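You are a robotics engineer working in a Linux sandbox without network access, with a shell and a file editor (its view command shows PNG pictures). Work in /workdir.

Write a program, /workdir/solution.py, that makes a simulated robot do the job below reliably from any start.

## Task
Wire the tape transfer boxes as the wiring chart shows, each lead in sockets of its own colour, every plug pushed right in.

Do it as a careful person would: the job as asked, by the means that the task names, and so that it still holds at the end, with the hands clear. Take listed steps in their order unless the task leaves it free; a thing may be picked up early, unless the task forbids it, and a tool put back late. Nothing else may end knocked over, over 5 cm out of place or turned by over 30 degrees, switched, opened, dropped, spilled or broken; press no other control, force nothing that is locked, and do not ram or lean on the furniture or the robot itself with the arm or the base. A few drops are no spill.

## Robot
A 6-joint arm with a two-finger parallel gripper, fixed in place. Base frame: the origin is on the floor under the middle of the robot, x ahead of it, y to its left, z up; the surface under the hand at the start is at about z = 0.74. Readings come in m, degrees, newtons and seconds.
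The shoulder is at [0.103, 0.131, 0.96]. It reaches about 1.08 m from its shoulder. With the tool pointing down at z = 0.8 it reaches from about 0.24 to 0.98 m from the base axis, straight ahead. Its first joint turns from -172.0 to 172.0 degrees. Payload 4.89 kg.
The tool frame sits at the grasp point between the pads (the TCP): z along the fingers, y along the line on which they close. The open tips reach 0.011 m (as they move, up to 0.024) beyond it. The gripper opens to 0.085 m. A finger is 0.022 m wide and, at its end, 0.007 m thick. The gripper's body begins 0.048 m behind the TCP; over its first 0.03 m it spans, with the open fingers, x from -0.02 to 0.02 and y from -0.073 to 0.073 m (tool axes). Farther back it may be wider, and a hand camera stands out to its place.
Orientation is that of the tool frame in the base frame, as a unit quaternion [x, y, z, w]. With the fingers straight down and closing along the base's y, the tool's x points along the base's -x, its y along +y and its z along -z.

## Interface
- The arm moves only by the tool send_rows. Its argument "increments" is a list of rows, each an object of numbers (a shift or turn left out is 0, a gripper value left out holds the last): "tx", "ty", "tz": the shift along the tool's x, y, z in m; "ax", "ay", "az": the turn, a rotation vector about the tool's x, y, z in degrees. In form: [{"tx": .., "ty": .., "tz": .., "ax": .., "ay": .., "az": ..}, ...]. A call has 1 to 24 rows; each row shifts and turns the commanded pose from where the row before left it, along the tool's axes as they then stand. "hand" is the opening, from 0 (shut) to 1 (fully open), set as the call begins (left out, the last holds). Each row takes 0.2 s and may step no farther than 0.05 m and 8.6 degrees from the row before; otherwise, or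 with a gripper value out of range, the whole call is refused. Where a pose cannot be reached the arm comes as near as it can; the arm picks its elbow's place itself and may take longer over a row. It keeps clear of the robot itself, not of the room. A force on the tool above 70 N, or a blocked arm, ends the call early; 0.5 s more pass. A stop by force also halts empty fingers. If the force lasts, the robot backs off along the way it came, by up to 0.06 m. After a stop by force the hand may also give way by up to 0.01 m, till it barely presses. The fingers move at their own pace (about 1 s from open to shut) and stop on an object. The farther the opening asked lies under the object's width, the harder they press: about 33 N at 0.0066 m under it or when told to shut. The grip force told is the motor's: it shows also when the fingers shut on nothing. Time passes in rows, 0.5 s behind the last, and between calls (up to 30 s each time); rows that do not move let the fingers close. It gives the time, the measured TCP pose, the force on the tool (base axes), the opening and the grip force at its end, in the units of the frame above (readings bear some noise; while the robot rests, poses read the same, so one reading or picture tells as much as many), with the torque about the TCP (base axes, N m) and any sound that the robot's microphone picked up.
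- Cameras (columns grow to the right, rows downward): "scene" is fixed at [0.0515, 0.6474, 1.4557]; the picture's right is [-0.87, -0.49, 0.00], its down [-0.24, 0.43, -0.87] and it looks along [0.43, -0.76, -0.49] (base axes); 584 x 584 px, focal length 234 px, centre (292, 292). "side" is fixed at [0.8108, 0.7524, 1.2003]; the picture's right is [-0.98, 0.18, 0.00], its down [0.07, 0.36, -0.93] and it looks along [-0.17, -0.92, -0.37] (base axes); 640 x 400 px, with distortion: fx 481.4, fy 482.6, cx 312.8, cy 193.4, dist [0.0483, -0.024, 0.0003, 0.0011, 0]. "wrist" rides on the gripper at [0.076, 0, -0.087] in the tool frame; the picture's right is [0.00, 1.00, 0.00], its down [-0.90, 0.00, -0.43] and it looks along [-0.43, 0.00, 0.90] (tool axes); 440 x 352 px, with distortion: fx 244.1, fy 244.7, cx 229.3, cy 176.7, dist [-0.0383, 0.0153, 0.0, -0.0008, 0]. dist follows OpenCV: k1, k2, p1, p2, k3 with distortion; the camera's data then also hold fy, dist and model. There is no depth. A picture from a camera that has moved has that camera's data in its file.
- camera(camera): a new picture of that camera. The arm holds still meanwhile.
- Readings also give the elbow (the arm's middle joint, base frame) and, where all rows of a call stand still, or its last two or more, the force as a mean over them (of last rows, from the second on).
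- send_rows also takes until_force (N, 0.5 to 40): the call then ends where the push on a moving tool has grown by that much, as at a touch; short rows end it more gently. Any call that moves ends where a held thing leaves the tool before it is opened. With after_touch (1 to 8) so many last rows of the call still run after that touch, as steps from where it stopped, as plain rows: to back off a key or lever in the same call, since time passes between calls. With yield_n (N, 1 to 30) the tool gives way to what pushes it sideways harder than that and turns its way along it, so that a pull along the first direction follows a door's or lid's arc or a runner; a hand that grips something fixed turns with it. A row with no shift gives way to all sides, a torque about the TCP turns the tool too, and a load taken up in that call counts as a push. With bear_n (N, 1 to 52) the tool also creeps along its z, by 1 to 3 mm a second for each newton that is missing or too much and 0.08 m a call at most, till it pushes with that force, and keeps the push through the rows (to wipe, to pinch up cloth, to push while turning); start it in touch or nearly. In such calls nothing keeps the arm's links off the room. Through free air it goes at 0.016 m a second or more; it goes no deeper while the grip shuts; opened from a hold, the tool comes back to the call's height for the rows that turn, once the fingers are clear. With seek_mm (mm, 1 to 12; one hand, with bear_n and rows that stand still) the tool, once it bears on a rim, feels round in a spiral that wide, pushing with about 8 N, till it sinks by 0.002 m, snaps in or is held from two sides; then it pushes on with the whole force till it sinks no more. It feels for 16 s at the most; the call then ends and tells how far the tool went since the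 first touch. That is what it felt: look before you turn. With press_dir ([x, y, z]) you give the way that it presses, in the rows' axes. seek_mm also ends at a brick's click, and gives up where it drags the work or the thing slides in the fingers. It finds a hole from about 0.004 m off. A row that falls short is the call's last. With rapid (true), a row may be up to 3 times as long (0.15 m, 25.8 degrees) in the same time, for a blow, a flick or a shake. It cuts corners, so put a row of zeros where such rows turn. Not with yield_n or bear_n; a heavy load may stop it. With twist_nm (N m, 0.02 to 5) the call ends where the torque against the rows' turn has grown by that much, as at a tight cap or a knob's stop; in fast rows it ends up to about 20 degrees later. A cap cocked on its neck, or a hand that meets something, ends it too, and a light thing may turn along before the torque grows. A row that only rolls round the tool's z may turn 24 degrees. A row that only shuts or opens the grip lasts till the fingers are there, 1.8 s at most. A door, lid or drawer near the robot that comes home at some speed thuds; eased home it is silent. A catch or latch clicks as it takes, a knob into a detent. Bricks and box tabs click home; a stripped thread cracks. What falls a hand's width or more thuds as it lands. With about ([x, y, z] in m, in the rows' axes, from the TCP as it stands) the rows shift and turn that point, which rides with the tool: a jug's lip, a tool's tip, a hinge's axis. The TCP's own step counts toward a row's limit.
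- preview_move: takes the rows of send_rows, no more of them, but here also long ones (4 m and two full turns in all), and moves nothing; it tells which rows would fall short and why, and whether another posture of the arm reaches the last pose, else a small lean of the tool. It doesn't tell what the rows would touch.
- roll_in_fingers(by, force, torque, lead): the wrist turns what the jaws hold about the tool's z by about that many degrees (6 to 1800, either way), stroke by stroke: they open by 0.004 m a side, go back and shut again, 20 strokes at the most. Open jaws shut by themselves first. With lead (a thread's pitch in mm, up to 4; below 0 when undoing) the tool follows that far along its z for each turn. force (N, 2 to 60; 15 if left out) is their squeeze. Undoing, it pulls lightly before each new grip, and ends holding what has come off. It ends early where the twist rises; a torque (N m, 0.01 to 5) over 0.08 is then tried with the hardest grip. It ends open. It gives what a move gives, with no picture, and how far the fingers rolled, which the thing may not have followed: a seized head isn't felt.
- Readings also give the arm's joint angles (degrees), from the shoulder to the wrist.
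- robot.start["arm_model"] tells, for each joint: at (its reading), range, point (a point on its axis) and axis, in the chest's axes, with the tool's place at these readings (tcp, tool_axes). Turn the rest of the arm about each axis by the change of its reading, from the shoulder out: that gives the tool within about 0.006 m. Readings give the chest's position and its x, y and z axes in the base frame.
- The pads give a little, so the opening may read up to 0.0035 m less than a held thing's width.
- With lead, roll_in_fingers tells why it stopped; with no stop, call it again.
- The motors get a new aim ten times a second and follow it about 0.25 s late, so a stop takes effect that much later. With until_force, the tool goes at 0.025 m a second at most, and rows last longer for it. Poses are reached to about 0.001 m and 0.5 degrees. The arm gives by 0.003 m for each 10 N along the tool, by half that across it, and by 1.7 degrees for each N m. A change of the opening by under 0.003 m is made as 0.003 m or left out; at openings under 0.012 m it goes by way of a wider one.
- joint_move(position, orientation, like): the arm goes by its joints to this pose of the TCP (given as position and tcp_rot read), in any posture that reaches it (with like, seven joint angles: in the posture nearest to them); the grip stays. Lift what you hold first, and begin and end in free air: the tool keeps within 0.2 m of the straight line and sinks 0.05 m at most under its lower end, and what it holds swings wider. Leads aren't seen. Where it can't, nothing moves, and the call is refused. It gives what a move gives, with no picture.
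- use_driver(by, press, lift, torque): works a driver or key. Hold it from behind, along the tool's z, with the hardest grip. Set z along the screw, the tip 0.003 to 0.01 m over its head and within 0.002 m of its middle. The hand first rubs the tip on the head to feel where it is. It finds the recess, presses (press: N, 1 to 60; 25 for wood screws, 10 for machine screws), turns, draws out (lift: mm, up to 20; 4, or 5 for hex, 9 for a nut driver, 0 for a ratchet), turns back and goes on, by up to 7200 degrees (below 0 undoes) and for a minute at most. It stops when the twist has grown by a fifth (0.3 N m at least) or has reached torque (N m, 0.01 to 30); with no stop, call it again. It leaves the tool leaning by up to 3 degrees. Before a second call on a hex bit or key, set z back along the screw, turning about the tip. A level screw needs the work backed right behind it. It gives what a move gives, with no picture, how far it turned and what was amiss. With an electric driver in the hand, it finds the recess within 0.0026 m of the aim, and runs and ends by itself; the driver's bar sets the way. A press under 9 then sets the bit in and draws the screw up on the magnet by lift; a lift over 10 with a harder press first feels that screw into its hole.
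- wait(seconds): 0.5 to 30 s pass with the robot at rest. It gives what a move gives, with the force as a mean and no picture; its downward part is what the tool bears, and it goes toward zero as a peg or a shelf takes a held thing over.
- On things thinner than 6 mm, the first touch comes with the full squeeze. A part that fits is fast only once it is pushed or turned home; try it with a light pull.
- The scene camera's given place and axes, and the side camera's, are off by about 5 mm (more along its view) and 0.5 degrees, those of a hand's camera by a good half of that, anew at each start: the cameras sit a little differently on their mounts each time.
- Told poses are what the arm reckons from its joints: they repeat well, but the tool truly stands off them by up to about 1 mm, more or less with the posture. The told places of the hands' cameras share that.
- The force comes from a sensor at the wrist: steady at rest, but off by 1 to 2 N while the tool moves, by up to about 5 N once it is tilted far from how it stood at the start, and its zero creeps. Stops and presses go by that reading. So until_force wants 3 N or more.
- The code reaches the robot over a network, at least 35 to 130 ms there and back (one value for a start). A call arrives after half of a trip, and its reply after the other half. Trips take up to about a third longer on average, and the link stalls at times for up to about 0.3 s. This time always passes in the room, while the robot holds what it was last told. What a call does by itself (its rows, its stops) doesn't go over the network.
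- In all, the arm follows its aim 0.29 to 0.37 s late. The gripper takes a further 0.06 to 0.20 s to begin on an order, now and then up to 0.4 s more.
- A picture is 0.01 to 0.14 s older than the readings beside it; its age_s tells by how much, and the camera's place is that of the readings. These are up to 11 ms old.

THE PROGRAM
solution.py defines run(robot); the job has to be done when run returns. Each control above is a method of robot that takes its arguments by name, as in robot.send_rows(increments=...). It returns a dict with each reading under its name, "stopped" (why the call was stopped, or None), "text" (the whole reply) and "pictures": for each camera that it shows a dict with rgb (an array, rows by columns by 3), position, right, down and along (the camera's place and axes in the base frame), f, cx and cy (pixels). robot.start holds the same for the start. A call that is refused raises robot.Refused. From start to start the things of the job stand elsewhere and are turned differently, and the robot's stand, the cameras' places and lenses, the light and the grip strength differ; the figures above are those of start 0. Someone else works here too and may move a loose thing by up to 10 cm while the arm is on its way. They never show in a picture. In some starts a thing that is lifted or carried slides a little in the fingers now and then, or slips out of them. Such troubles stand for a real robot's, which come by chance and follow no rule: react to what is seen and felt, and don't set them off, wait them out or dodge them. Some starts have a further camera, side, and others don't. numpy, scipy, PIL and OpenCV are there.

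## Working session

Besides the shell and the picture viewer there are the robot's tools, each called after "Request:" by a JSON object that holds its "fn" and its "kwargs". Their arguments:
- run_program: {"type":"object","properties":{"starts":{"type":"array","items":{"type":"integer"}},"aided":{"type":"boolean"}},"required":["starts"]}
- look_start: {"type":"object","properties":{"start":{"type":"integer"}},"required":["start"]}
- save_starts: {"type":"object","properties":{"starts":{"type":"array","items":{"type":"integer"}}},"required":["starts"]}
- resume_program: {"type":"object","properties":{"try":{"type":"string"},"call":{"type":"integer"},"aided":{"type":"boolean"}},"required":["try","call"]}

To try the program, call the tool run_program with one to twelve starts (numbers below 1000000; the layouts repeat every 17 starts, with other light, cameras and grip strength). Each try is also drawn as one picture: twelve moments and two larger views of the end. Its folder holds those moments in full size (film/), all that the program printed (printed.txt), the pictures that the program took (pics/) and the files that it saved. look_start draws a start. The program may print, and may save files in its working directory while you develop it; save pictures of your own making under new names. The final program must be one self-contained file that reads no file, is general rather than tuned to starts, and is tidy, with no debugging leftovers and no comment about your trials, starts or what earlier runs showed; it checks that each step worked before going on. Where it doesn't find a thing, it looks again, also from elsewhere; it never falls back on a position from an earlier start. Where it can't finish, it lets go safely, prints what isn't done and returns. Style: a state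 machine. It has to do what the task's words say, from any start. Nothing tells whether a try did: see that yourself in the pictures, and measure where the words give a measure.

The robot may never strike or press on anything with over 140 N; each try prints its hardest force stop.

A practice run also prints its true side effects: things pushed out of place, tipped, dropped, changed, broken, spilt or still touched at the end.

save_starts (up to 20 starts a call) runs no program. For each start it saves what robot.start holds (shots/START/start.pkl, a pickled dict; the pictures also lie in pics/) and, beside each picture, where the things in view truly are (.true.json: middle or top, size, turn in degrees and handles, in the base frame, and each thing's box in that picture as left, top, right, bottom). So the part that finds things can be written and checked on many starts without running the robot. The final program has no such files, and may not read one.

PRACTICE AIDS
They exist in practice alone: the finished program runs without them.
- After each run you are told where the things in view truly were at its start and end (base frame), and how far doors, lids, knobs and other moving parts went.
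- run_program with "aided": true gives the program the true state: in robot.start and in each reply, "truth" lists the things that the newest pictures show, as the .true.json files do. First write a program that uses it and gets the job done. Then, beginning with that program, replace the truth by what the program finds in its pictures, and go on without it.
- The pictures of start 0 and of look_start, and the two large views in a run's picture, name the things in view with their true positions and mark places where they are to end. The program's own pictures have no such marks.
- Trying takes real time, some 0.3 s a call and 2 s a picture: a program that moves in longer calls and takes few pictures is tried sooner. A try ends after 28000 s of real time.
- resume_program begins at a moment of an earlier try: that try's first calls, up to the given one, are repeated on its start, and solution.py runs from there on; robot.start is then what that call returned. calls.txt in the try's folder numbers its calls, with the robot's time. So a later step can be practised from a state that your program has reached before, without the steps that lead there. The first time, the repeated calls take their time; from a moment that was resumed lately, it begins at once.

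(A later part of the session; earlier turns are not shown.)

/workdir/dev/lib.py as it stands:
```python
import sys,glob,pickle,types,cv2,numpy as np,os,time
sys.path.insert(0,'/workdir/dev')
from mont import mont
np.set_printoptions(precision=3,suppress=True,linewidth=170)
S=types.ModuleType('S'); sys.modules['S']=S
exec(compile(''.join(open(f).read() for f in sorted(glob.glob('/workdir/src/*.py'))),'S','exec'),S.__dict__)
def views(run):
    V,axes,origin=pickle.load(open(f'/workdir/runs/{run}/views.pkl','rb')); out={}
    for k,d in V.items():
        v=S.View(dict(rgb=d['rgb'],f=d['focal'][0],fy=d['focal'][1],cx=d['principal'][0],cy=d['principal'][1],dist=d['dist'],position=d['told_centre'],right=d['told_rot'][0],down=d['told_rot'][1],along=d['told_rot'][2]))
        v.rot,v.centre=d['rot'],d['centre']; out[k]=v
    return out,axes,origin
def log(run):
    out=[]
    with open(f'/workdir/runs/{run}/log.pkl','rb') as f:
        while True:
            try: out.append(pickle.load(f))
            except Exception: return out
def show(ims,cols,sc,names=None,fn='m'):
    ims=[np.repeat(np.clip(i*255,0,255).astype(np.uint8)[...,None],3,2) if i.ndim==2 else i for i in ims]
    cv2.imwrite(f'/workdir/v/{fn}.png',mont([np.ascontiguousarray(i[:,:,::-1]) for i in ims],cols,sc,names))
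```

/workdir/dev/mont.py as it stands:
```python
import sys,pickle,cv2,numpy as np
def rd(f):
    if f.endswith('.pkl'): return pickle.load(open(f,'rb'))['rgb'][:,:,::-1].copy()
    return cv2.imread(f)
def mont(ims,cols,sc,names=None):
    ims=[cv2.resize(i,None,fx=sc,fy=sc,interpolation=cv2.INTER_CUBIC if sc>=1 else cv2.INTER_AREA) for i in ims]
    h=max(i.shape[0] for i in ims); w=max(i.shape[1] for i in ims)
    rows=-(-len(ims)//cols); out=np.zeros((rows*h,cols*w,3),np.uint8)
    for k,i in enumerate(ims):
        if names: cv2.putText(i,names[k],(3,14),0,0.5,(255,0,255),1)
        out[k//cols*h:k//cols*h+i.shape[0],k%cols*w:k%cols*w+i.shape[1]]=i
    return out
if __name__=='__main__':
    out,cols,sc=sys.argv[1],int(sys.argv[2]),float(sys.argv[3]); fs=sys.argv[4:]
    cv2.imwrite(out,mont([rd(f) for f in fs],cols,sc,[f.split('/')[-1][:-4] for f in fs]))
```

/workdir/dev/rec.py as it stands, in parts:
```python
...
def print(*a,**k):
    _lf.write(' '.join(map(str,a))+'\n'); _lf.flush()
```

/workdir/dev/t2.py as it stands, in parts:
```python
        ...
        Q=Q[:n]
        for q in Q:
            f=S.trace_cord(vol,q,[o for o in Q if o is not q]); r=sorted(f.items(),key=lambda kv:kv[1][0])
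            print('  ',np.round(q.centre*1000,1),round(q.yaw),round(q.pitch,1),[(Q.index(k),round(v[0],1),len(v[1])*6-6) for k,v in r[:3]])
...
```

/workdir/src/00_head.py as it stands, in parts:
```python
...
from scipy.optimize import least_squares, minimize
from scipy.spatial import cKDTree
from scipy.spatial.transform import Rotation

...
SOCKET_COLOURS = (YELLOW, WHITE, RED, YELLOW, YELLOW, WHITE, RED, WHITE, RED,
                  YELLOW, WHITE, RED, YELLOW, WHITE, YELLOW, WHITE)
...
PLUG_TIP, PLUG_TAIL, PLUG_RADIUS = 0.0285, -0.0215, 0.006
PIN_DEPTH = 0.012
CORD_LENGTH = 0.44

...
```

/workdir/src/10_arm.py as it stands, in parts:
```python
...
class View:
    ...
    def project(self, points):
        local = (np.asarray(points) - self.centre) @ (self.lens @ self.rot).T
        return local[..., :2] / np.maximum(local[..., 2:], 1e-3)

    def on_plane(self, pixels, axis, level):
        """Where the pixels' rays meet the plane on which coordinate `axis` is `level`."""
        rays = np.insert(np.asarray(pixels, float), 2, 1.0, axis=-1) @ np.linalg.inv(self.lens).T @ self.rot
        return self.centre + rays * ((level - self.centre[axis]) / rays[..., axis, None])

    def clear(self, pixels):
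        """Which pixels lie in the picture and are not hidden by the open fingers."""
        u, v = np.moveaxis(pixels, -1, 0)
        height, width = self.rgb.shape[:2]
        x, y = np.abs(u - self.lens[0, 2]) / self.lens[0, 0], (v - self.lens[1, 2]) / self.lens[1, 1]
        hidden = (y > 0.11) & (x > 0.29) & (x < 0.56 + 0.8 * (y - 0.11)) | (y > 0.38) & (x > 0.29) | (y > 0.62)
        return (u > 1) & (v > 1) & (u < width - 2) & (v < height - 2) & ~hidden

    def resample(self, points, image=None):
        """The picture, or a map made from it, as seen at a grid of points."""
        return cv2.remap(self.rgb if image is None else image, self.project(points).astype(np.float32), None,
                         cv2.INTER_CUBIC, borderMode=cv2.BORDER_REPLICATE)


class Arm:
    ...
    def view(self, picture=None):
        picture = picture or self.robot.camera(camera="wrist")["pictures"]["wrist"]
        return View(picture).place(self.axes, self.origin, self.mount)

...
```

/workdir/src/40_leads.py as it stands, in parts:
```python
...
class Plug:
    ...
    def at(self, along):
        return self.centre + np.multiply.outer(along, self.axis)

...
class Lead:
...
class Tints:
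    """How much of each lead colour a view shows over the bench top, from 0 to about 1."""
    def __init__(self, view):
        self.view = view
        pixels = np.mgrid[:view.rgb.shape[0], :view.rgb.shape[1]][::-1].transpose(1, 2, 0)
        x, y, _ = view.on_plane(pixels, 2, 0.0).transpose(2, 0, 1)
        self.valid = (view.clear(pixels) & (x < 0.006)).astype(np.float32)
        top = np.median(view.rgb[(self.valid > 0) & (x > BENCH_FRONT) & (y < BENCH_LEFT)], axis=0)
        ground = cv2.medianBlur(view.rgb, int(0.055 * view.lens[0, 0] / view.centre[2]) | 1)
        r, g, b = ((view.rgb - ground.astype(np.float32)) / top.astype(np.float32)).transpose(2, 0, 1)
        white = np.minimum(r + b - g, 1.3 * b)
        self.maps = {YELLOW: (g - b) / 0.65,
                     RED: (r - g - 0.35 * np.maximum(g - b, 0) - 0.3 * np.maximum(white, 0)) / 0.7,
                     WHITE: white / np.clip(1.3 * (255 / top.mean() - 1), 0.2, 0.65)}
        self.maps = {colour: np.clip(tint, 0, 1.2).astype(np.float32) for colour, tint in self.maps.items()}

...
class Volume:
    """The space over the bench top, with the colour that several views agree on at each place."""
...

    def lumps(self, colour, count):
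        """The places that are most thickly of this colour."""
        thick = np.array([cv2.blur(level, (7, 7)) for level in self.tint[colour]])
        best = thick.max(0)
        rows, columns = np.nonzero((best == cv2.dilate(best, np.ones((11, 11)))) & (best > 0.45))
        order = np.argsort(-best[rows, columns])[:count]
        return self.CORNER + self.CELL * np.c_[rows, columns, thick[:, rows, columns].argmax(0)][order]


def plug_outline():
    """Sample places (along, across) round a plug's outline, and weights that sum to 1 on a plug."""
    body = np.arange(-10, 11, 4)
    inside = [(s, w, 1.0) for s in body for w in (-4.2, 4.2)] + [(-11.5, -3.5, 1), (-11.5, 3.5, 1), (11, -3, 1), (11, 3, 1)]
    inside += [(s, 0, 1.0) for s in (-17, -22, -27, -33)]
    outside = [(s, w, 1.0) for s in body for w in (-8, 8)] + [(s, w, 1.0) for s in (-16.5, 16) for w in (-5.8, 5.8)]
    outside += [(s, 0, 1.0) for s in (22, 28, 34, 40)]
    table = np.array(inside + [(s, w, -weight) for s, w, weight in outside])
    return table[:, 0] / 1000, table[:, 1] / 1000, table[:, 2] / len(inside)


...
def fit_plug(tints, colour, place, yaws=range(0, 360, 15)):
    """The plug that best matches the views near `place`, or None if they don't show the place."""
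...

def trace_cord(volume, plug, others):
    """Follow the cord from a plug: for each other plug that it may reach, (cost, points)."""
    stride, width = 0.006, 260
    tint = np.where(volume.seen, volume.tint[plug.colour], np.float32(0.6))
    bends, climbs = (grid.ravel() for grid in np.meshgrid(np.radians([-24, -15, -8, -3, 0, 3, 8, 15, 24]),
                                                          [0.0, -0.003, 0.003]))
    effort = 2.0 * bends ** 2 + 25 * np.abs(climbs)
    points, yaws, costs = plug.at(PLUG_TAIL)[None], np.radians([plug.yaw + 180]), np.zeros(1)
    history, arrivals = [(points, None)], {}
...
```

View /workdir/v/m.png

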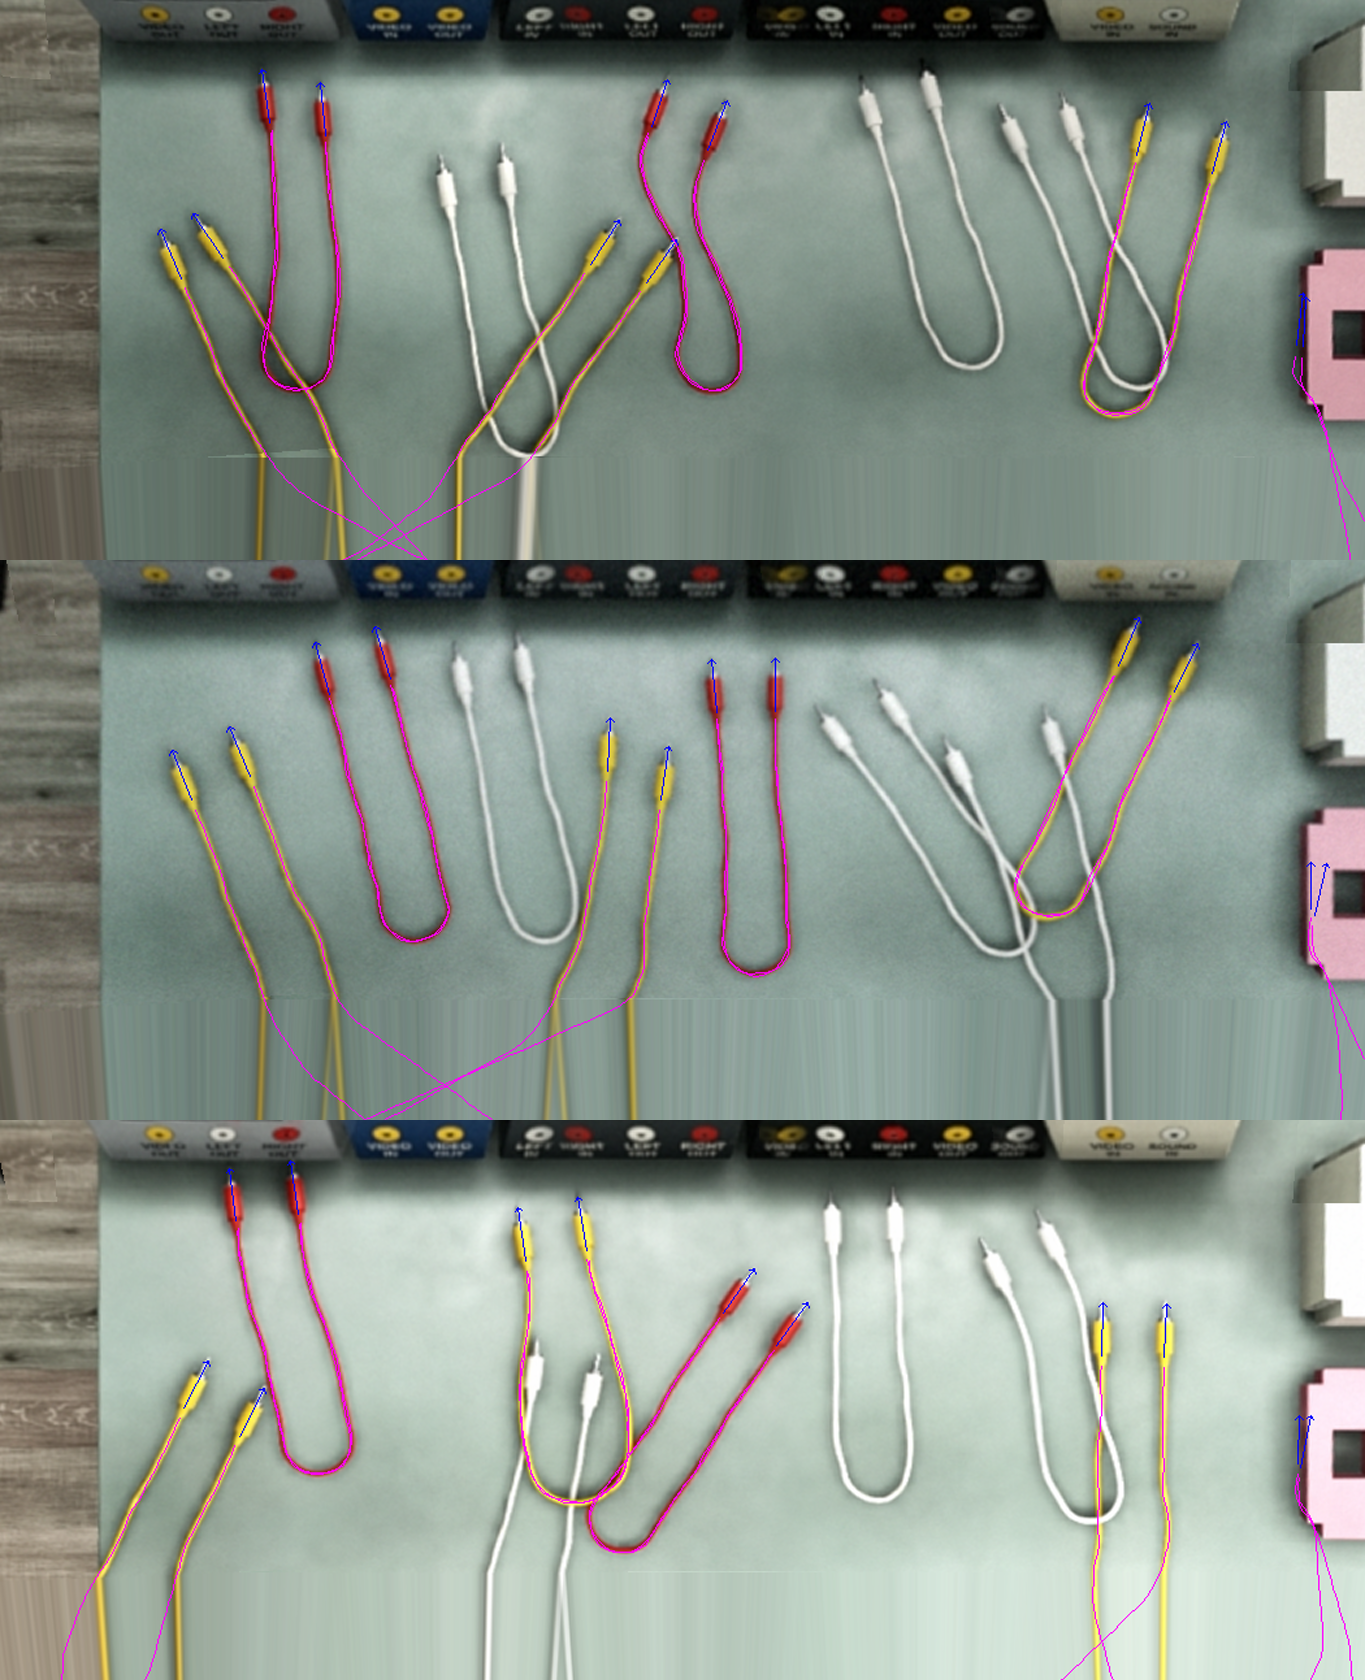

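```bash
cd /workdir; python - <<'E'
s=open('src/40_leads.py').read()
s=s.replace('''        ground = cv2.medianBlur(view.rgb, int(0.055 * view.lens[0, 0] / view.centre[2]) | 1)
''','''        scale = view.lens[0, 0] / view.centre[2]
        ground = np.maximum(cv2.medianBlur(view.rgb, int(0.055 * scale) | 1),
                            cv2.morphologyEx(view.rgb, cv2.MORPH_OPEN, np.ones((int(0.028 * scale) | 1,) * 2)))
''')
i=s.index("def trace_cord")
s=s[:i]+'''def follow_cord(volume, plug):
    """Follow the cord from a plug to past its middle, by a beam search.

    For each stride it gives the candidates' (points, directions, costs, parents).
    """
    tint = volume.tint[plug.colour]
    bends, climbs = (grid.ravel() for grid in np.meshgrid(np.radians([-24, -15, -8, -3, 0, 3, 8, 15, 24]),
                                                          [0.0, -0.003, 0.003]))
    effort = 2.0 * bends ** 2 + 25 * np.abs(climbs)
    points, yaws, costs = plug.at(PLUG_TAIL)[None], np.radians([plug.yaw + 180]), np.zeros(1)
    strides = [(points, yaws, costs, [0])]
    while len(strides) * STRIDE < CORD_LENGTH / 2 + 0.03:
        yaws = (yaws[:, None] + bends).ravel()
        parents = np.repeat(np.arange(len(points)), len(bends))
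        points = points[parents] + np.c_[STRIDE * np.cos(yaws), STRIDE * np.sin(yaws), np.tile(climbs, len(points))]
        points[:, 2] = np.clip(points[:, 2], 0.002, 0.058)
        index = volume.index(points)
        costs = (costs[:, None] + effort).ravel() + 1 - np.where(volume.seen[index], tint[index], 0.7) + points[:, 2]
        order = np.argsort(costs)
        cells = np.floor(np.c_[points[:, :2] / 0.004, yaws % (2 * np.pi) / 0.3][order]) @ (1, 1e3, 1e6)
        keep = order[np.sort(np.unique(cells, return_index=True)[1])[:300]]
        points, yaws, costs = points[keep], yaws[keep], costs[keep]
        strides.append((points, yaws, costs, parents[keep]))
    return strides


def join_cords(first, second):
    """The best way in which two followed cords meet head on, at a lead's length: (cost, points)."""
    def path(strides, count, index):
        points = []
        for candidates, _, _, parents in strides[count::-1]:
            points.append(candidates[index])
            index = parents[index]
        return points

    half, best = round(CORD_LENGTH / 2 / STRIDE), (np.inf,)
    for n, m in ((half + k // 2, half + (k + 1) // 2) for k in range(-4, 5)):
        (p, a, c, _), (q, b, d, _) = first[n], second[m]
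        gap = cdist(p / (0.004, 0.004, 0.012), q / (0.004, 0.004, 0.012))
        costs = c[:, None] + d + gap + 5 * (1 + np.cos(a[:, None] - b)) + (((n + m) * STRIDE - CORD_LENGTH) / 0.01) ** 2
        best = min(best, (costs.min(), n, m, *np.unravel_index(costs.argmin(), costs.shape)))
    cost, n, m, i, j = best
    return float(cost), np.array(path(first, n, i)[::-1] + path(second, m, j))
'''
open('src/40_leads.py','w').write(s)
s=open('src/00_head.py').read()
s=s.replace("CORD_LENGTH = 0.44","CORD_LENGTH = 0.416\nSTRIDE = 0.006").replace("from scipy.spatial import cKDTree\n","from scipy.spatial.distance import cdist\n")
open('src/00_head.py','w').write(s)
s=open('dev/t2.py').read()
s=s.replace("        for q in Q:\n            f=S.trace_cord(vol,q,[o for o in Q if o is not q]);","        F={q:S.follow_cord(vol,q) for q in Q}\n        for q in Q:\n            f={o:S.join_cords(F[q],F[o]) for o in Q if o is not q};")
open('dev/t2.py','w').write(s)
E
cd dev; python t2.py 3 7 16
```

```text
3 yellow [1.018 1.007 0.982 0.935 0.918 0.887 0.496 0.465 0.462 0.458 0.452 0.451 0.443 0.442 0.428 0.424]
   [-171.6  466.5    6.7] 23 -2.1 [(1, 9.7, 420), (2, 18.4, 432), (3, 29.2, 426)]
   [-157.5  435.9    6.9] 34 -6.1 [(0, 10.0, 420), (2, 10.2, 432), (3, 21.0, 426)]
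   [-162.5  138.8    7.4] -33 2.6 [(3, 9.2, 420), (1, 10.2, 432), (0, 18.4, 432)]
   [-176.7   95.7    7.1] -34 4.7 [(2, 9.1, 420), (1, 20.6, 432), (0, 28.8, 432)]
   [ -90.1 -335.7    6.2] -16 -1.1 [(5, 9.2, 420), (3, 112.4, 426), (2, 125.0, 426)]
   [ -76.2 -277.3    5.8] -14 0.0 [(4, 9.4, 420), (3, 103.7, 426), (2, 115.6, 426)]
3 white [0.74  0.696 0.594]
   [-223.2 -400.1   43. ] 0 20.9 [(1, 43.4, 414), (2, 140.9, 408)]
   [-225.1 -404.2   32.4] -10 18.2 [(0, 43.4, 420), (2, 139.7, 408)]
   [-236.6 -405.2   27.6] 166 -3.6 [(1, 139.6, 408), (0, 140.9, 408)]
3 red [1.007 0.978 0.96  0.904 0.51  0.449 0.444 0.433 0.42  0.401 0.386 0.374]
   [-61.3 351.6   7.2] 5 1.6 [(1, 4.6, 426), (3, 73.4, 420), (2, 77.5, 420)]
   [-51.  395.1   7.4] 8 2.1 [(0, 4.6, 426), (3, 82.7, 426), (2, 86.7, 426)]
   [-55.8  95.2  10.4] -19 -18.7 [(3, 20.5, 420), (0, 78.3, 414), (1, 86.6, 432)]
   [-73.3  51.3   7.1] -21 0.0 [(2, 20.5, 420), (0, 74.2, 426), (1, 82.7, 432)]
0.1051778793334961 0.22420907020568848 1.9692039489746094
7 yellow [0.9   0.892 0.875 0.869 0.713 0.676 0.57  0.418 0.416 0.406 0.385 0.375 0.365 0.363 0.346 0.336 0.322]
   [-141.7  457.9    5.7] 22 -0.6 [(1, 9.0, 420), (2, 40.8, 432), (3, 49.9, 432)]
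   [-124.2  413.2    6. ] 22 -3.7 [(0, 9.1, 414), (2, 30.9, 432), (3, 39.9, 432)]
   [-118.6  132.5    6.9] -4 2.7 [(3, 8.7, 420), (1, 30.9, 432), (0, 40.7, 432)]
   [-141.2   89.7    6.7] -8 3.2 [(2, 8.2, 420), (1, 40.1, 432), (0, 49.9, 432)]
   [ -58.8 -309.1    6.4] -26 -2.1 [(5, 18.2, 420), (3, 80.7, 426), (2, 91.7, 426)]
   [ -39.6 -265.3    9. ] -23 -13.9 [(4, 18.4, 420), (3, 87.4, 414), (2, 96.5, 426)]
7 white [0.652 0.622 0.601]
   [-229.4 -405.2   27. ] -174 -29.2 [(2, 60.4, 426), (1, 124.5, 408)]
   [-220.2 -410.6   11.8] 6 23.0 [(2, 123.4, 414), (0, 125.5, 402)]
   [-230.3 -412.5    6.2] -174 1.5 [(0, 60.3, 420), (1, 122.5, 408)]
7 red [0.88  0.875 0.819 0.795 0.558 0.441 0.441 0.404 0.373 0.357 0.345 0.34 ]
   [-60.5 350.4   6.2] 15 -0.5 [(1, 6.3, 420), (2, 58.9, 426), (3, 66.7, 432)]
   [-48.3 303.9   6.4] 16 -3.6 [(0, 6.3, 420), (2, 53.9, 426), (3, 61.8, 432)]
   [-74.4  50.7   6.9] 5 1.1 [(3, 4.8, 426), (1, 53.4, 420), (0, 58.5, 432)]
   [-73.4   4.4   7.4] 0 1.5 [(2, 4.8, 426), (1, 62.5, 426), (0, 67.1, 432)]
0.0919342041015625 0.2252955436706543 1.9355034828186035
16 yellow [0.881 0.847 0.827 0.812 0.812 0.772 0.46  0.448 0.438 0.423 0.394 0.383 0.382 0.374 0.374 0.372 0.37 ]
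   [-179.7  452.6    6.4] -27 6.5 [(1, 13.2, 414), (5, 85.0, 420), (3, 92.7, 420)]
   [-201.1  409.9    6.5] -27 6.1 [(0, 13.1, 420), (5, 67.9, 426), (3, 74.5, 432)]
   [-137.7 -247.5    5.8] -2 1.2 [(4, 13.4, 420), (3, 88.3, 426), (5, 97.5, 432)]
   [-57.  151.    6.2] 10 2.1 [(5, 5.7, 420), (1, 75.4, 426), (2, 88.1, 420)]
   [-138.7 -295.5    5.8] -2 0.1 [(2, 13.5, 420), (3, 96.2, 426), (5, 105.7, 432)]
   [-64.9 198.3   5.8] 9 1.6 [(3, 5.7, 420), (1, 67.9, 426), (0, 85.6, 414)]
16 white [0.782 0.706 0.686]
   [-222.1 -396.8   52.2] 3 28.7 [(1, 42.6, 414), (2, 46.3, 420)]
   [-223.8 -401.4   39.2] -4 23.9 [(0, 42.6, 414), (2, 43.6, 420)]
   [-218.4 -408.2   23.3] 35 28.7 [(1, 44.3, 414), (0, 46.7, 414)]
16 red [0.814 0.808 0.772 0.762 0.423 0.372 0.369 0.347 0.336 0.329 0.326 0.291]
   [-132.6   -4.6    6.2] -35 1.6 [(1, 9.3, 420), (3, 52.5, 426), (2, 59.6, 432)]
   [-107.3   36.5    6.2] -35 1.6 [(0, 9.2, 420), (3, 48.2, 420), (2, 56.5, 432)]
   [-34.9 420.6   8.3] 7 -14.0 [(3, 5.8, 420), (1, 57.1, 426), (0, 59.7, 432)]
   [-29.1 372.9   6.4] 9 0.5 [(2, 5.7, 420), (1, 49.2, 426), (0, 52.1, 432)]
0.0912482738494873 0.17850160598754883 1.900245189666748
```

View /workdir/v/m.png

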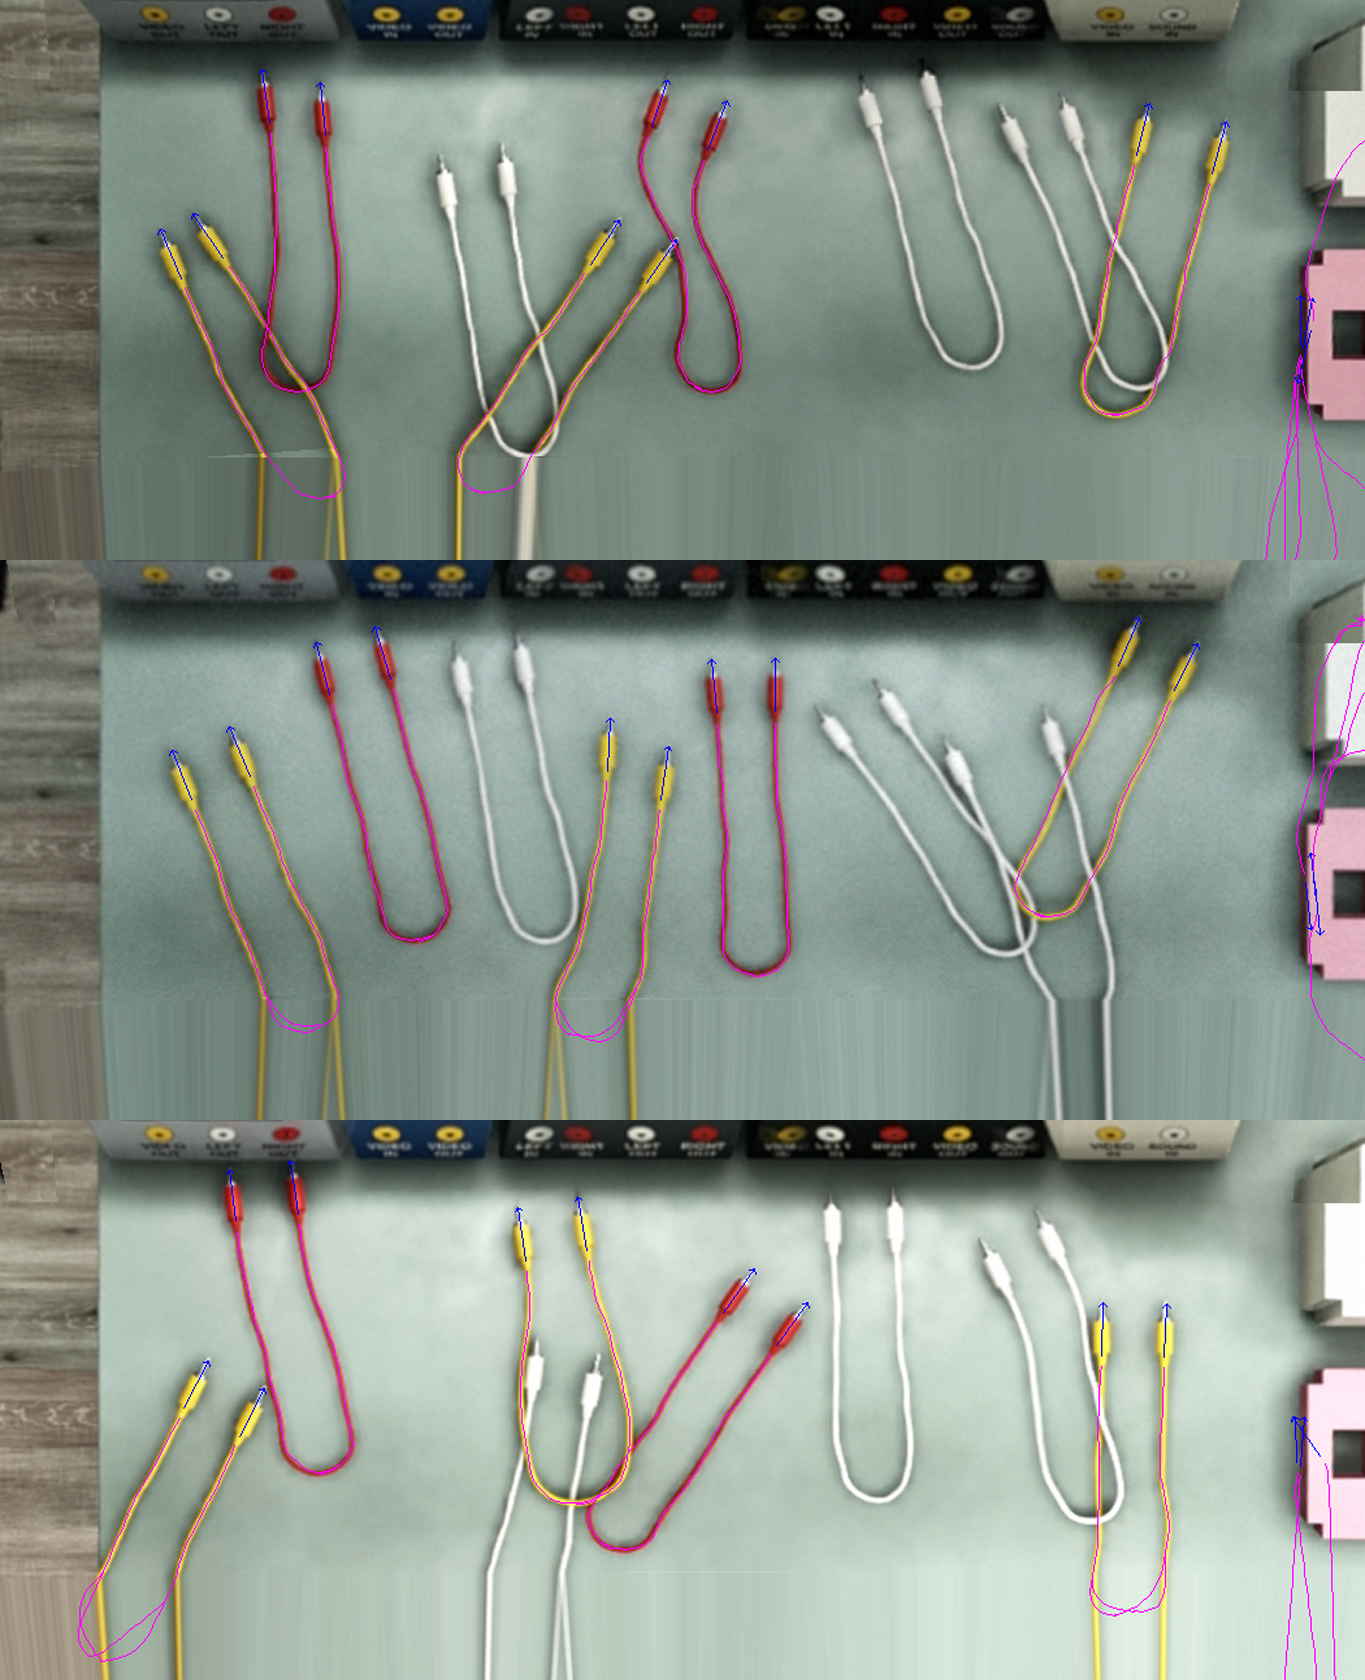

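```bash
cd /workdir; python - <<'E'
s=open('src/40_leads.py').read()
s=s.replace('''        white = np.minimum(r + b - g, 1.3 * b)
''','''        white = np.minimum(r + b - g, 1.3 * b) - 2 * np.maximum(r - g - 0.25, 0)
''').replace('''RED: (r - g - 0.35 * np.maximum(g - b, 0) - 0.3 * np.maximum(white, 0)) / 0.7,''','''RED: np.minimum(r - g - 0.35 * np.maximum(g - b, 0), -1.5 * b) / 0.7,''')
i=s.index("    def lumps("); j=s.index("def plug_outline")
s=s[:i]+'''    def lumps(self, colour):
        """Places that are about as thick as a plug and of this colour, the thickest first."""
        thick = np.array([cv2.blur(level, (7, 7)) - 0.5 * cv2.blur(level, (21, 21)) for level in self.tint[colour]])
        best = thick.max(0)
        rows, columns = np.nonzero((best == cv2.dilate(best, np.ones((9, 9)))) & (best > 0.3))
        places = self.CORNER + self.CELL * np.c_[rows, columns, thick[:, rows, columns].argmax(0)]
        return places[np.argsort(-best[rows, columns])]


'''+s[j:]
s+='''

def loose_plugs(tints, volume, colour, seated, count):
    """The plugs of a colour that lie about, with a few doubtful ones, the surest first."""
    def apart(place, plugs, distance):
        return all(np.linalg.norm(place - plug.centre) > distance for plug in plugs)

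    found, tries = [], 0
    for place in volume.lumps(colour):
        if tries < 3 * count + 6 and apart(place, seated, 0.02) and apart(place, found, 0.008):
            tries += 1
            plug = fit_plug(tints, colour, place)
            found += [plug] if plug and plug.score > 0.42 and apart(plug.centre, seated, 0.015) else []
    plugs = []
    for plug in sorted(found, key=lambda plug: -plug.score):
        plugs += [plug] if apart(plug.centre, plugs, 0.0105) else []
    return plugs[:count + 2]


def pairings(plugs, spare):
    """All ways to pair up the plugs, leaving out `spare` loose ones."""
    if not plugs:
        yield from ([[]] if spare == 0 else [])
        return
    first, rest = plugs[0], plugs[1:]
    if spare > 0 and first.socket is None:
        yield from pairings(rest, spare - 1)
    for other in rest:
        for tail in pairings([plug for plug in rest if plug is not other], spare):
            yield [(first, other)] + tail


def find_leads(tints, seated, earlier):
    """Find the loose plugs, and tell by the cords which plugs belong together.

    `earlier` are the leads as last seen: plugs that have not moved since keep their partners.
    """
    def kinship(a, b):
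        owners = [next((lead for lead in earlier if any(map(plug.same_as, lead.plugs))), None) for plug in (a, b)]
        return 0 if None in owners else -8 if owners[0] is owners[1] else 8

    volume, leads = Volume(tints), []
    for colour in COLOURS:
        plugs = [plug for plug in seated if plug.colour == colour]
        count = SOCKET_COLOURS.count(colour)
        plugs += loose_plugs(tints, volume, colour, plugs, count - len(plugs)) if len(plugs) < count else []
        followed = {plug: follow_cord(volume, plug) for plug in plugs}
        options = {}
        for a, b in itertools.combinations(plugs, 2):
            cost, cord = join_cords(followed[a], followed[b])
            options[a, b] = (min(cost, 45) + kinship(a, b) - 30 * (a.score + b.score), Lead((a, b), cord, cost))
        choices = pairings(plugs, len(plugs) - min(count, len(plugs) // 2 * 2))
        best = min(choices, key=lambda pairs: sum(options[pair][0] for pair in pairs), default=[])
        leads += [options[pair][1] for pair in best]
    return leads
'''
open('src/40_leads.py','w').write(s)
E
cat > dev/t2.py <<'E'
from lib import *
def mosaic(vs,z=0.004,cell=0.001):
    x,y=np.meshgrid(np.arange(0.03,-0.36,-cell),np.arange(0.60,-0.45,-cell),indexing='ij')
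    P=np.stack([x,y,np.full_like(x,z)],-1); acc=0;w=0
    for v in vs:
        yc=v.on_plane(v.lens[:2,2],2,0)[1]
        ww=(v.clear(v.project(P))+1e-12)*np.exp(-np.abs(y-yc)/0.012)
        acc=acc+v.resample(P)*ww[...,None]; w=w+ww
    return np.ascontiguousarray((acc/w[...,None]).astype(np.uint8))
def px(p): return np.rint(np.stack([(0.60-p[...,1])*1000,(0.03-p[...,0])*1000],-1)).astype(np.int32)
def draw(vs,leads):
    im=mosaic(vs)
    for k,l in enumerate(leads):
        cv2.polylines(im,[px(l.cord)],False,[(255,0,255),(0,120,0),(0,160,255)][k%3],1)
        for q in l.plugs: cv2.arrowedLine(im,*map(tuple,px(q.at(np.array([-0.013,0.028]))).tolist()),(0,0,255),1)
    return im
if __name__=='__main__':
  ims=[]
  for s in map(int,sys.argv[1:]):
    V,ax,o=views(f'009_start{s}'); vs=[V[f't{k}'] for k in range(5)]
    t=time.time(); T=[S.Tints(v) for v in vs]; L=S.find_leads(T,[],[])
    print(s,round(time.time()-t,1),[(l.colour[0],round(l.cost),round(l.plugs[0].score,2),round(l.plugs[1].score,2)) for l in L])
    ims.append(draw(vs,L))
  show(ims,2,0.9)
E
cd dev; python t2.py 3 7 16 8 11 15; python - <<'E'
from lib import *
L=log('009_start3'); print(L[-1][2]['truth'][:3])
E
```

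```text
3 3.1 [('y', 10, 1.02, 1.0), ('y', 9, 0.98, 0.93), ('y', 9, 0.92, 0.89), ('w', 36, 0.85, 0.53), ('w', 12, 0.84, 0.65), ('w', 35, 0.68, 0.55), ('r', 4, 1.01, 0.94), ('r', 19, 0.99, 0.9)]
7 3.1 [('y', 9, 0.9, 0.89), ('y', 9, 0.88, 0.87), ('y', 18, 0.71, 0.68), ('w', 14, 0.63, 0.56), ('w', 12, 0.63, 0.53), ('w', 86, 0.59, 0.57), ('r', 6, 0.88, 0.85), ('r', 5, 0.82, 0.8)]
16 3.2 [('y', 13, 0.88, 0.85), ('y', 13, 0.81, 0.81), ('y', 6, 0.81, 0.77), ('w', 17, 1.08, 0.87), ('w', 6, 0.95, 0.85), ('w', 6, 0.79, 0.71), ('r', 9, 0.82, 0.81), ('r', 5, 0.65, 0.63)]
8 3.2 [('y', 5, 1.0, 0.95), ('y', 10, 0.96, 0.87), ('y', 9, 0.91, 0.9), ('w', 11, 0.72, 0.7), ('w', 12, 0.63, 0.57), ('w', 8, 0.62, 0.6), ('r', 11, 1.01, 0.96), ('r', 24, 0.84, 0.77)]
11 3.1 [('y', 15, 0.93, 0.92), ('y', 4, 0.87, 0.85), ('y', 5, 0.87, 0.84), ('w', 114, 0.87, 0.71), ('w', 42, 0.65, 0.52), ('w', 9, 0.64, 0.53), ('r', 5, 0.91, 0.88), ('r', 9, 0.85, 0.83)]
15 2.7 [('y', 8, 0.8, 0.79), ('y', 6, 0.76, 0.73), ('y', 10, 0.7, 0.67), ('w', 19, 0.8, 0.72), ('w', 23, 0.62, 0.54), ('w', 28, 0.47, 0.46), ('r', 11, 0.84, 0.82), ('r', 11, 0.71, 0.69)]
[{'name': 'yellow lead', 'centre': [0.786, 0.23, 0.744], 'corners': [[0.712, 0.274, 0.742], [0.704, 0.234, 0.745], [0.877, 0.182, 0.746], [0.89, 0.217, 0.746]], 'top_z': 0.747}, {'name': 'yellow plug', 'centre': [0.911, 0.208, 0.746], 'size': [0.012, 0.012, 0.05], 'yaw': -113.0, 'tilt': 90, 'foot_top_z': [0.739, 0.753]}, {'name': 'yellow plug', 'centre': [0.9, 0.177, 0.746], 'size': [0.012, 0.012, 0.05], 'yaw': -102.0, 'tilt': 90, 'foot_top_z': [0.739, 0.753]}]
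```

View /workdir/v/m.png

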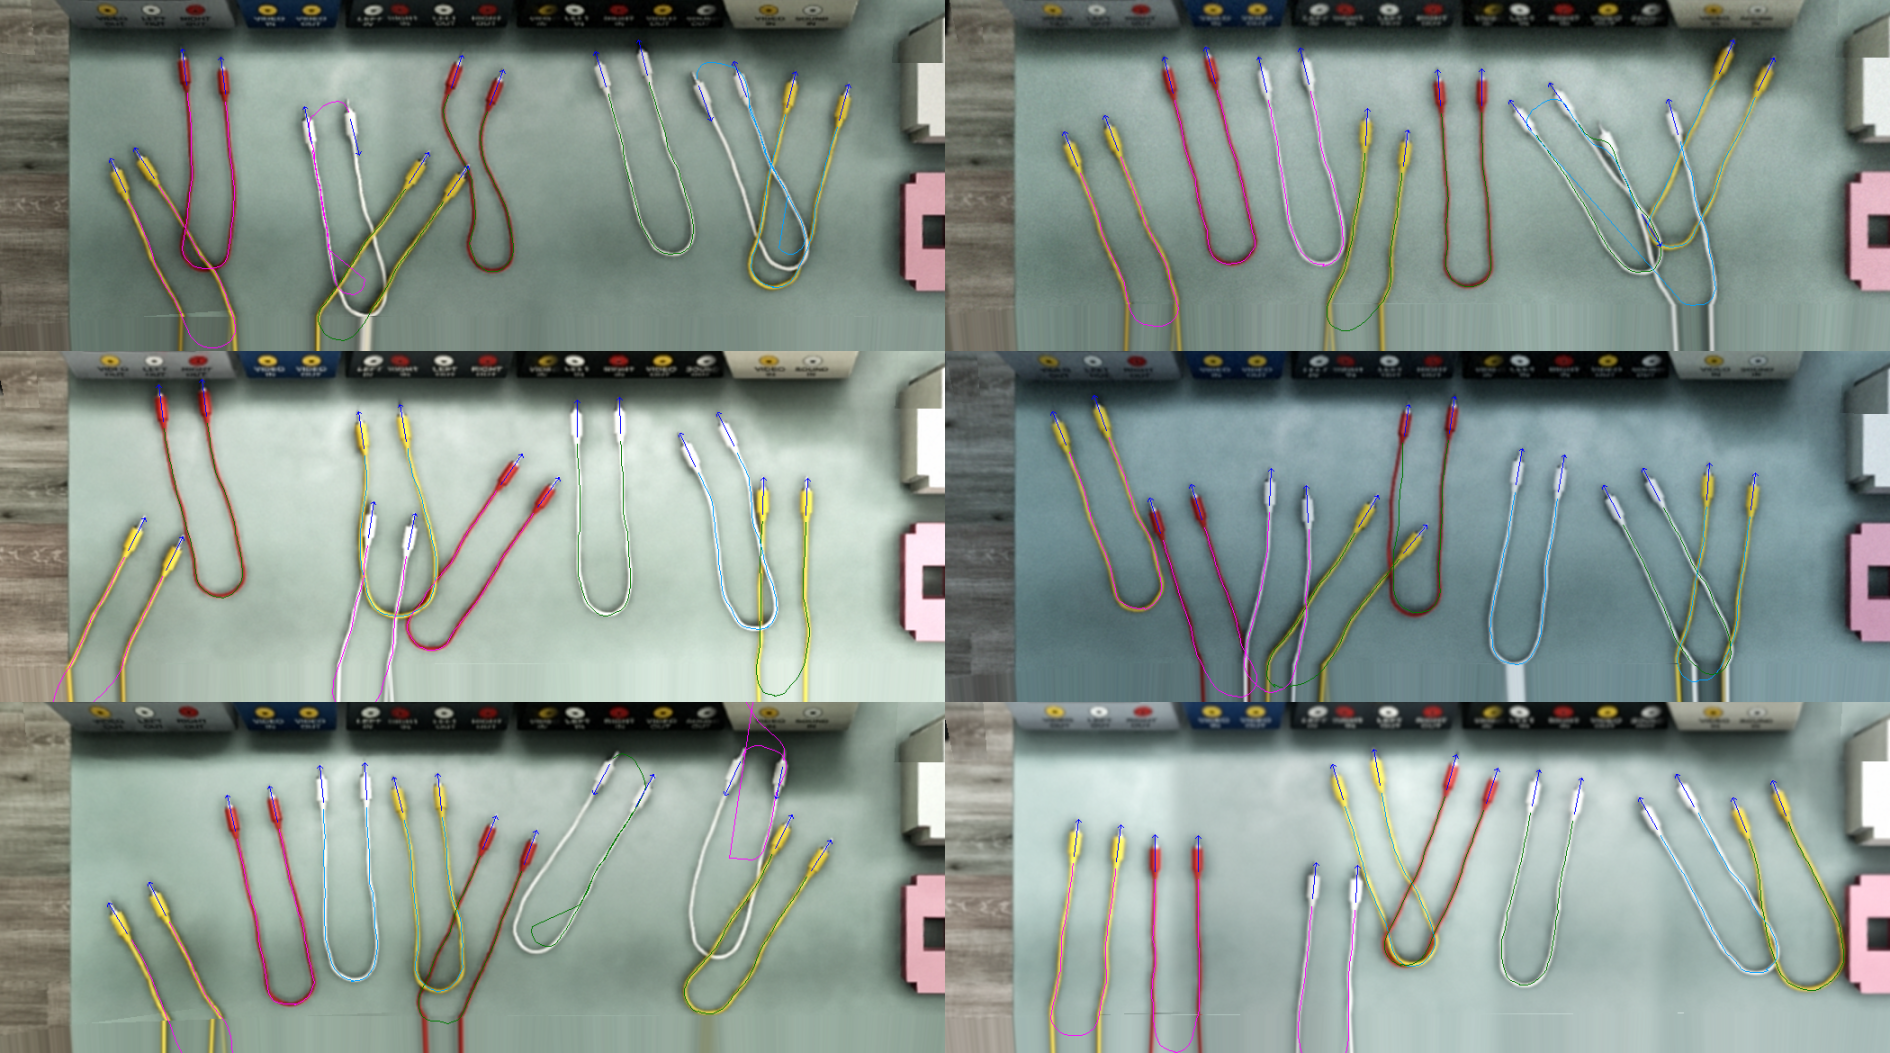

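```bash
cd /workdir/dev; cat > t3.py <<'E'
from lib import *
ims=[];names=[]
for s,c,p in [(3,'white',(-0.11,0.23)),(11,'white',(-0.055,-0.24)),(15,'white',(-0.06,-0.17)),(7,'white',(-0.12,-0.1)),(8,'red',(-0.07,0.06)),(3,'red',(-0.06,0.08))]:
    V,ax,o=views(f'009_start{s}'); vs=sorted([V[f't{k}'] for k in range(5)],key=lambda v:abs(v.centre[1]-p[1]))[:3]
    x,y=np.meshgrid(p[0]+np.arange(0.055,-0.055,-0.0005),p[1]+np.arange(0.07,-0.07,-0.0005),indexing='ij'); P=np.stack([x,y,0*x+0.006],-1)
    for v in vs:
        T=S.Tints(v); ims+=[v.resample(P),0.8*v.resample(P,T.maps[c])+0.15*(1-v.resample(P,T.valid))]; names+=[str(s),'']
show(ims,6,1.0,names)
E
python t3.py
```

```text
(no output)
```

View /workdir/v/m.png

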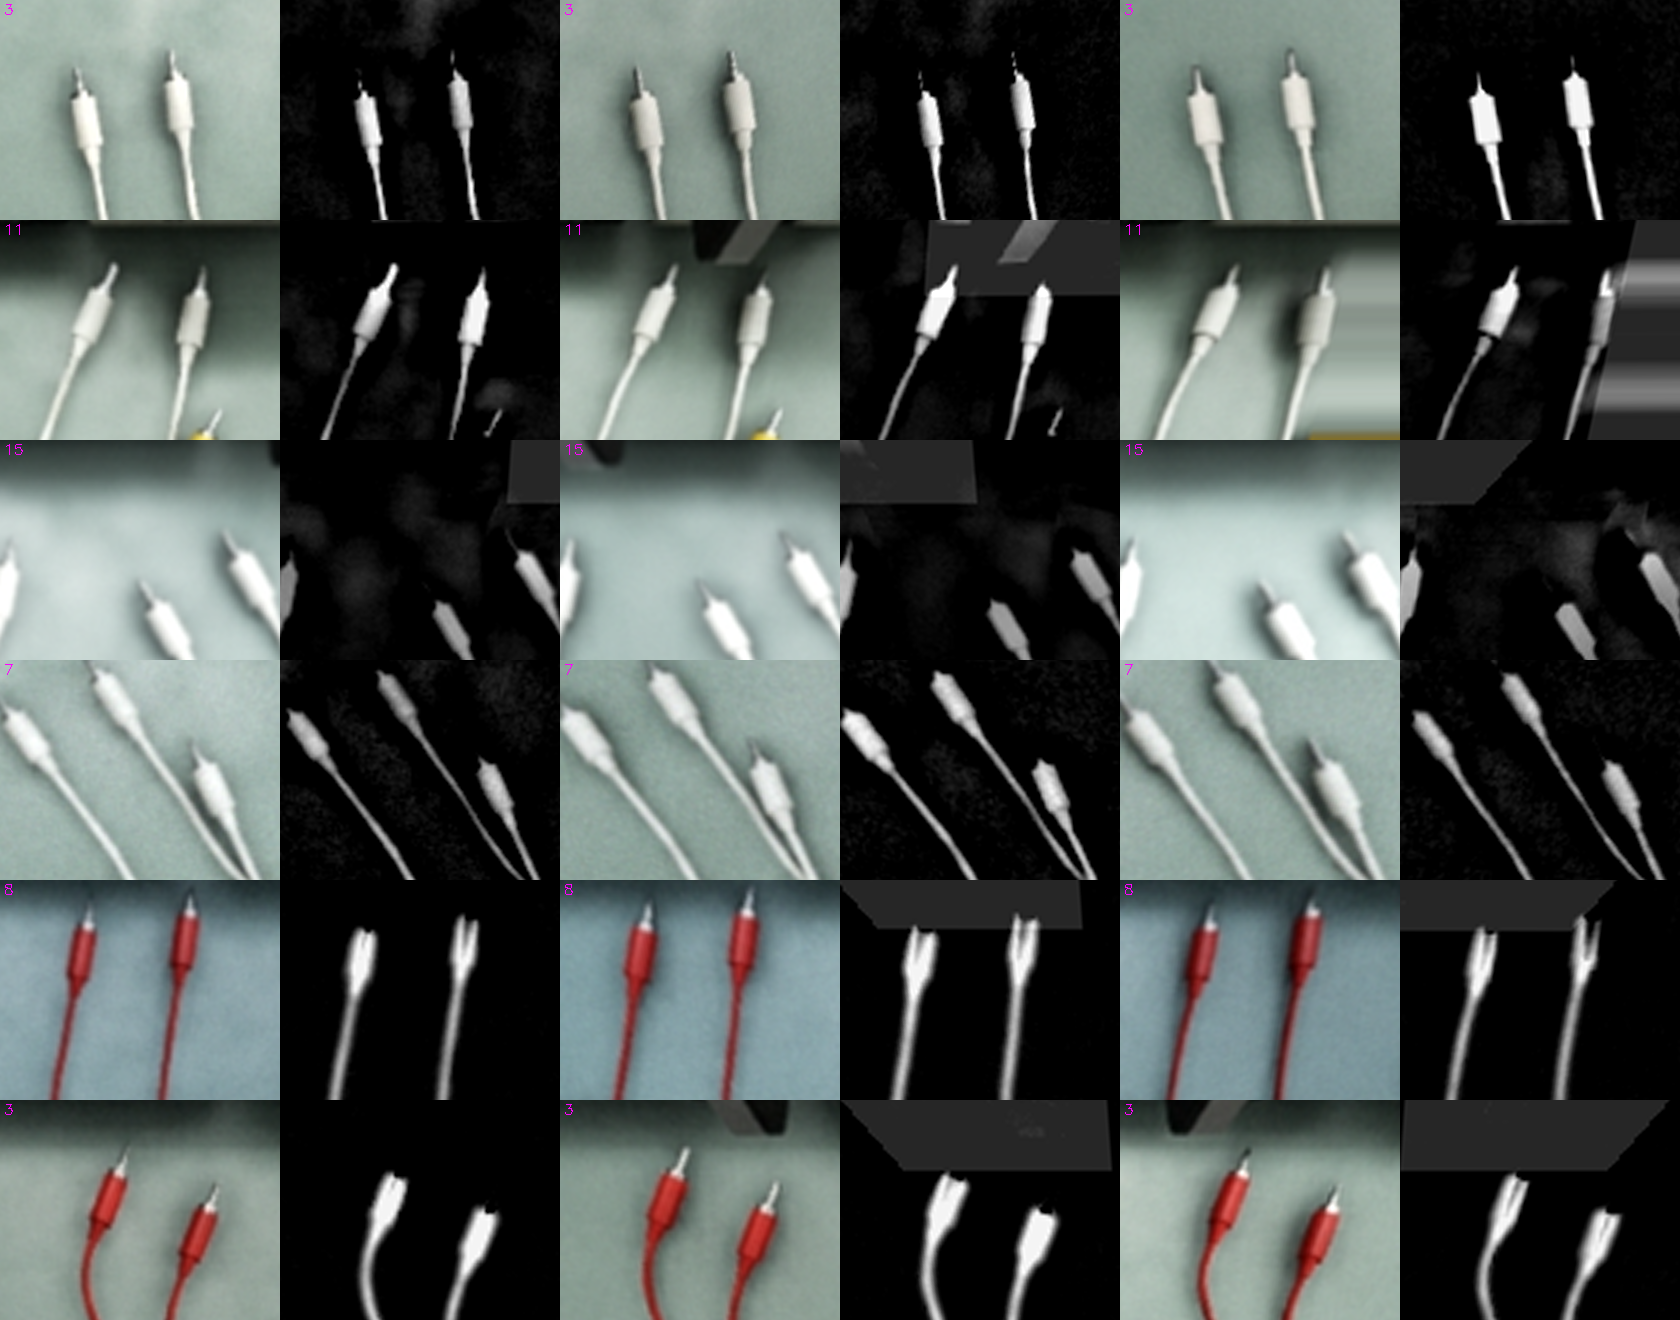

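```bash
cd /workdir/dev; cat > t3.py <<'E'
from lib import *
ims=[];names=[]
def chroma(view):
    rgb=view.rgb.astype(np.float32)+8
    c=(0.7*rgb[...,0]+0.3*rgb[...,2])/rgb[...,1]
    c8=np.clip((c-0.6)*400,0,255).astype(np.uint8)
    size=int(0.055*view.lens[0,0]/view.centre[2])|1
    return c-(cv2.medianBlur(c8,size)/400+0.6).astype(np.float32)
for s,p in [(3,(-0.055,-0.11)),(11,(-0.055,-0.1)),(15,(-0.1,-0.2)),(7,(-0.12,-0.1)),(8,(-0.11,-0.08)),(16,(-0.06,-0.07))]:
    V,ax,o=views(f'009_start{s}'); vs=[V['c2'],V['c3'],V['t1']]
    x,y=np.meshgrid(p[0]+np.arange(0.055,-0.055,-0.0005),p[1]+np.arange(0.07,-0.07,-0.0005),indexing='ij'); P=np.stack([x,y,0*x+0.006],-1)
    for v in vs:
        ims+=[v.resample(P),0.2+v.resample(P,chroma(v))/0.2]; names+=[str(s),'']
show(ims,6,1.0,names)
E
python t3.py
```

```text
(no output)
```

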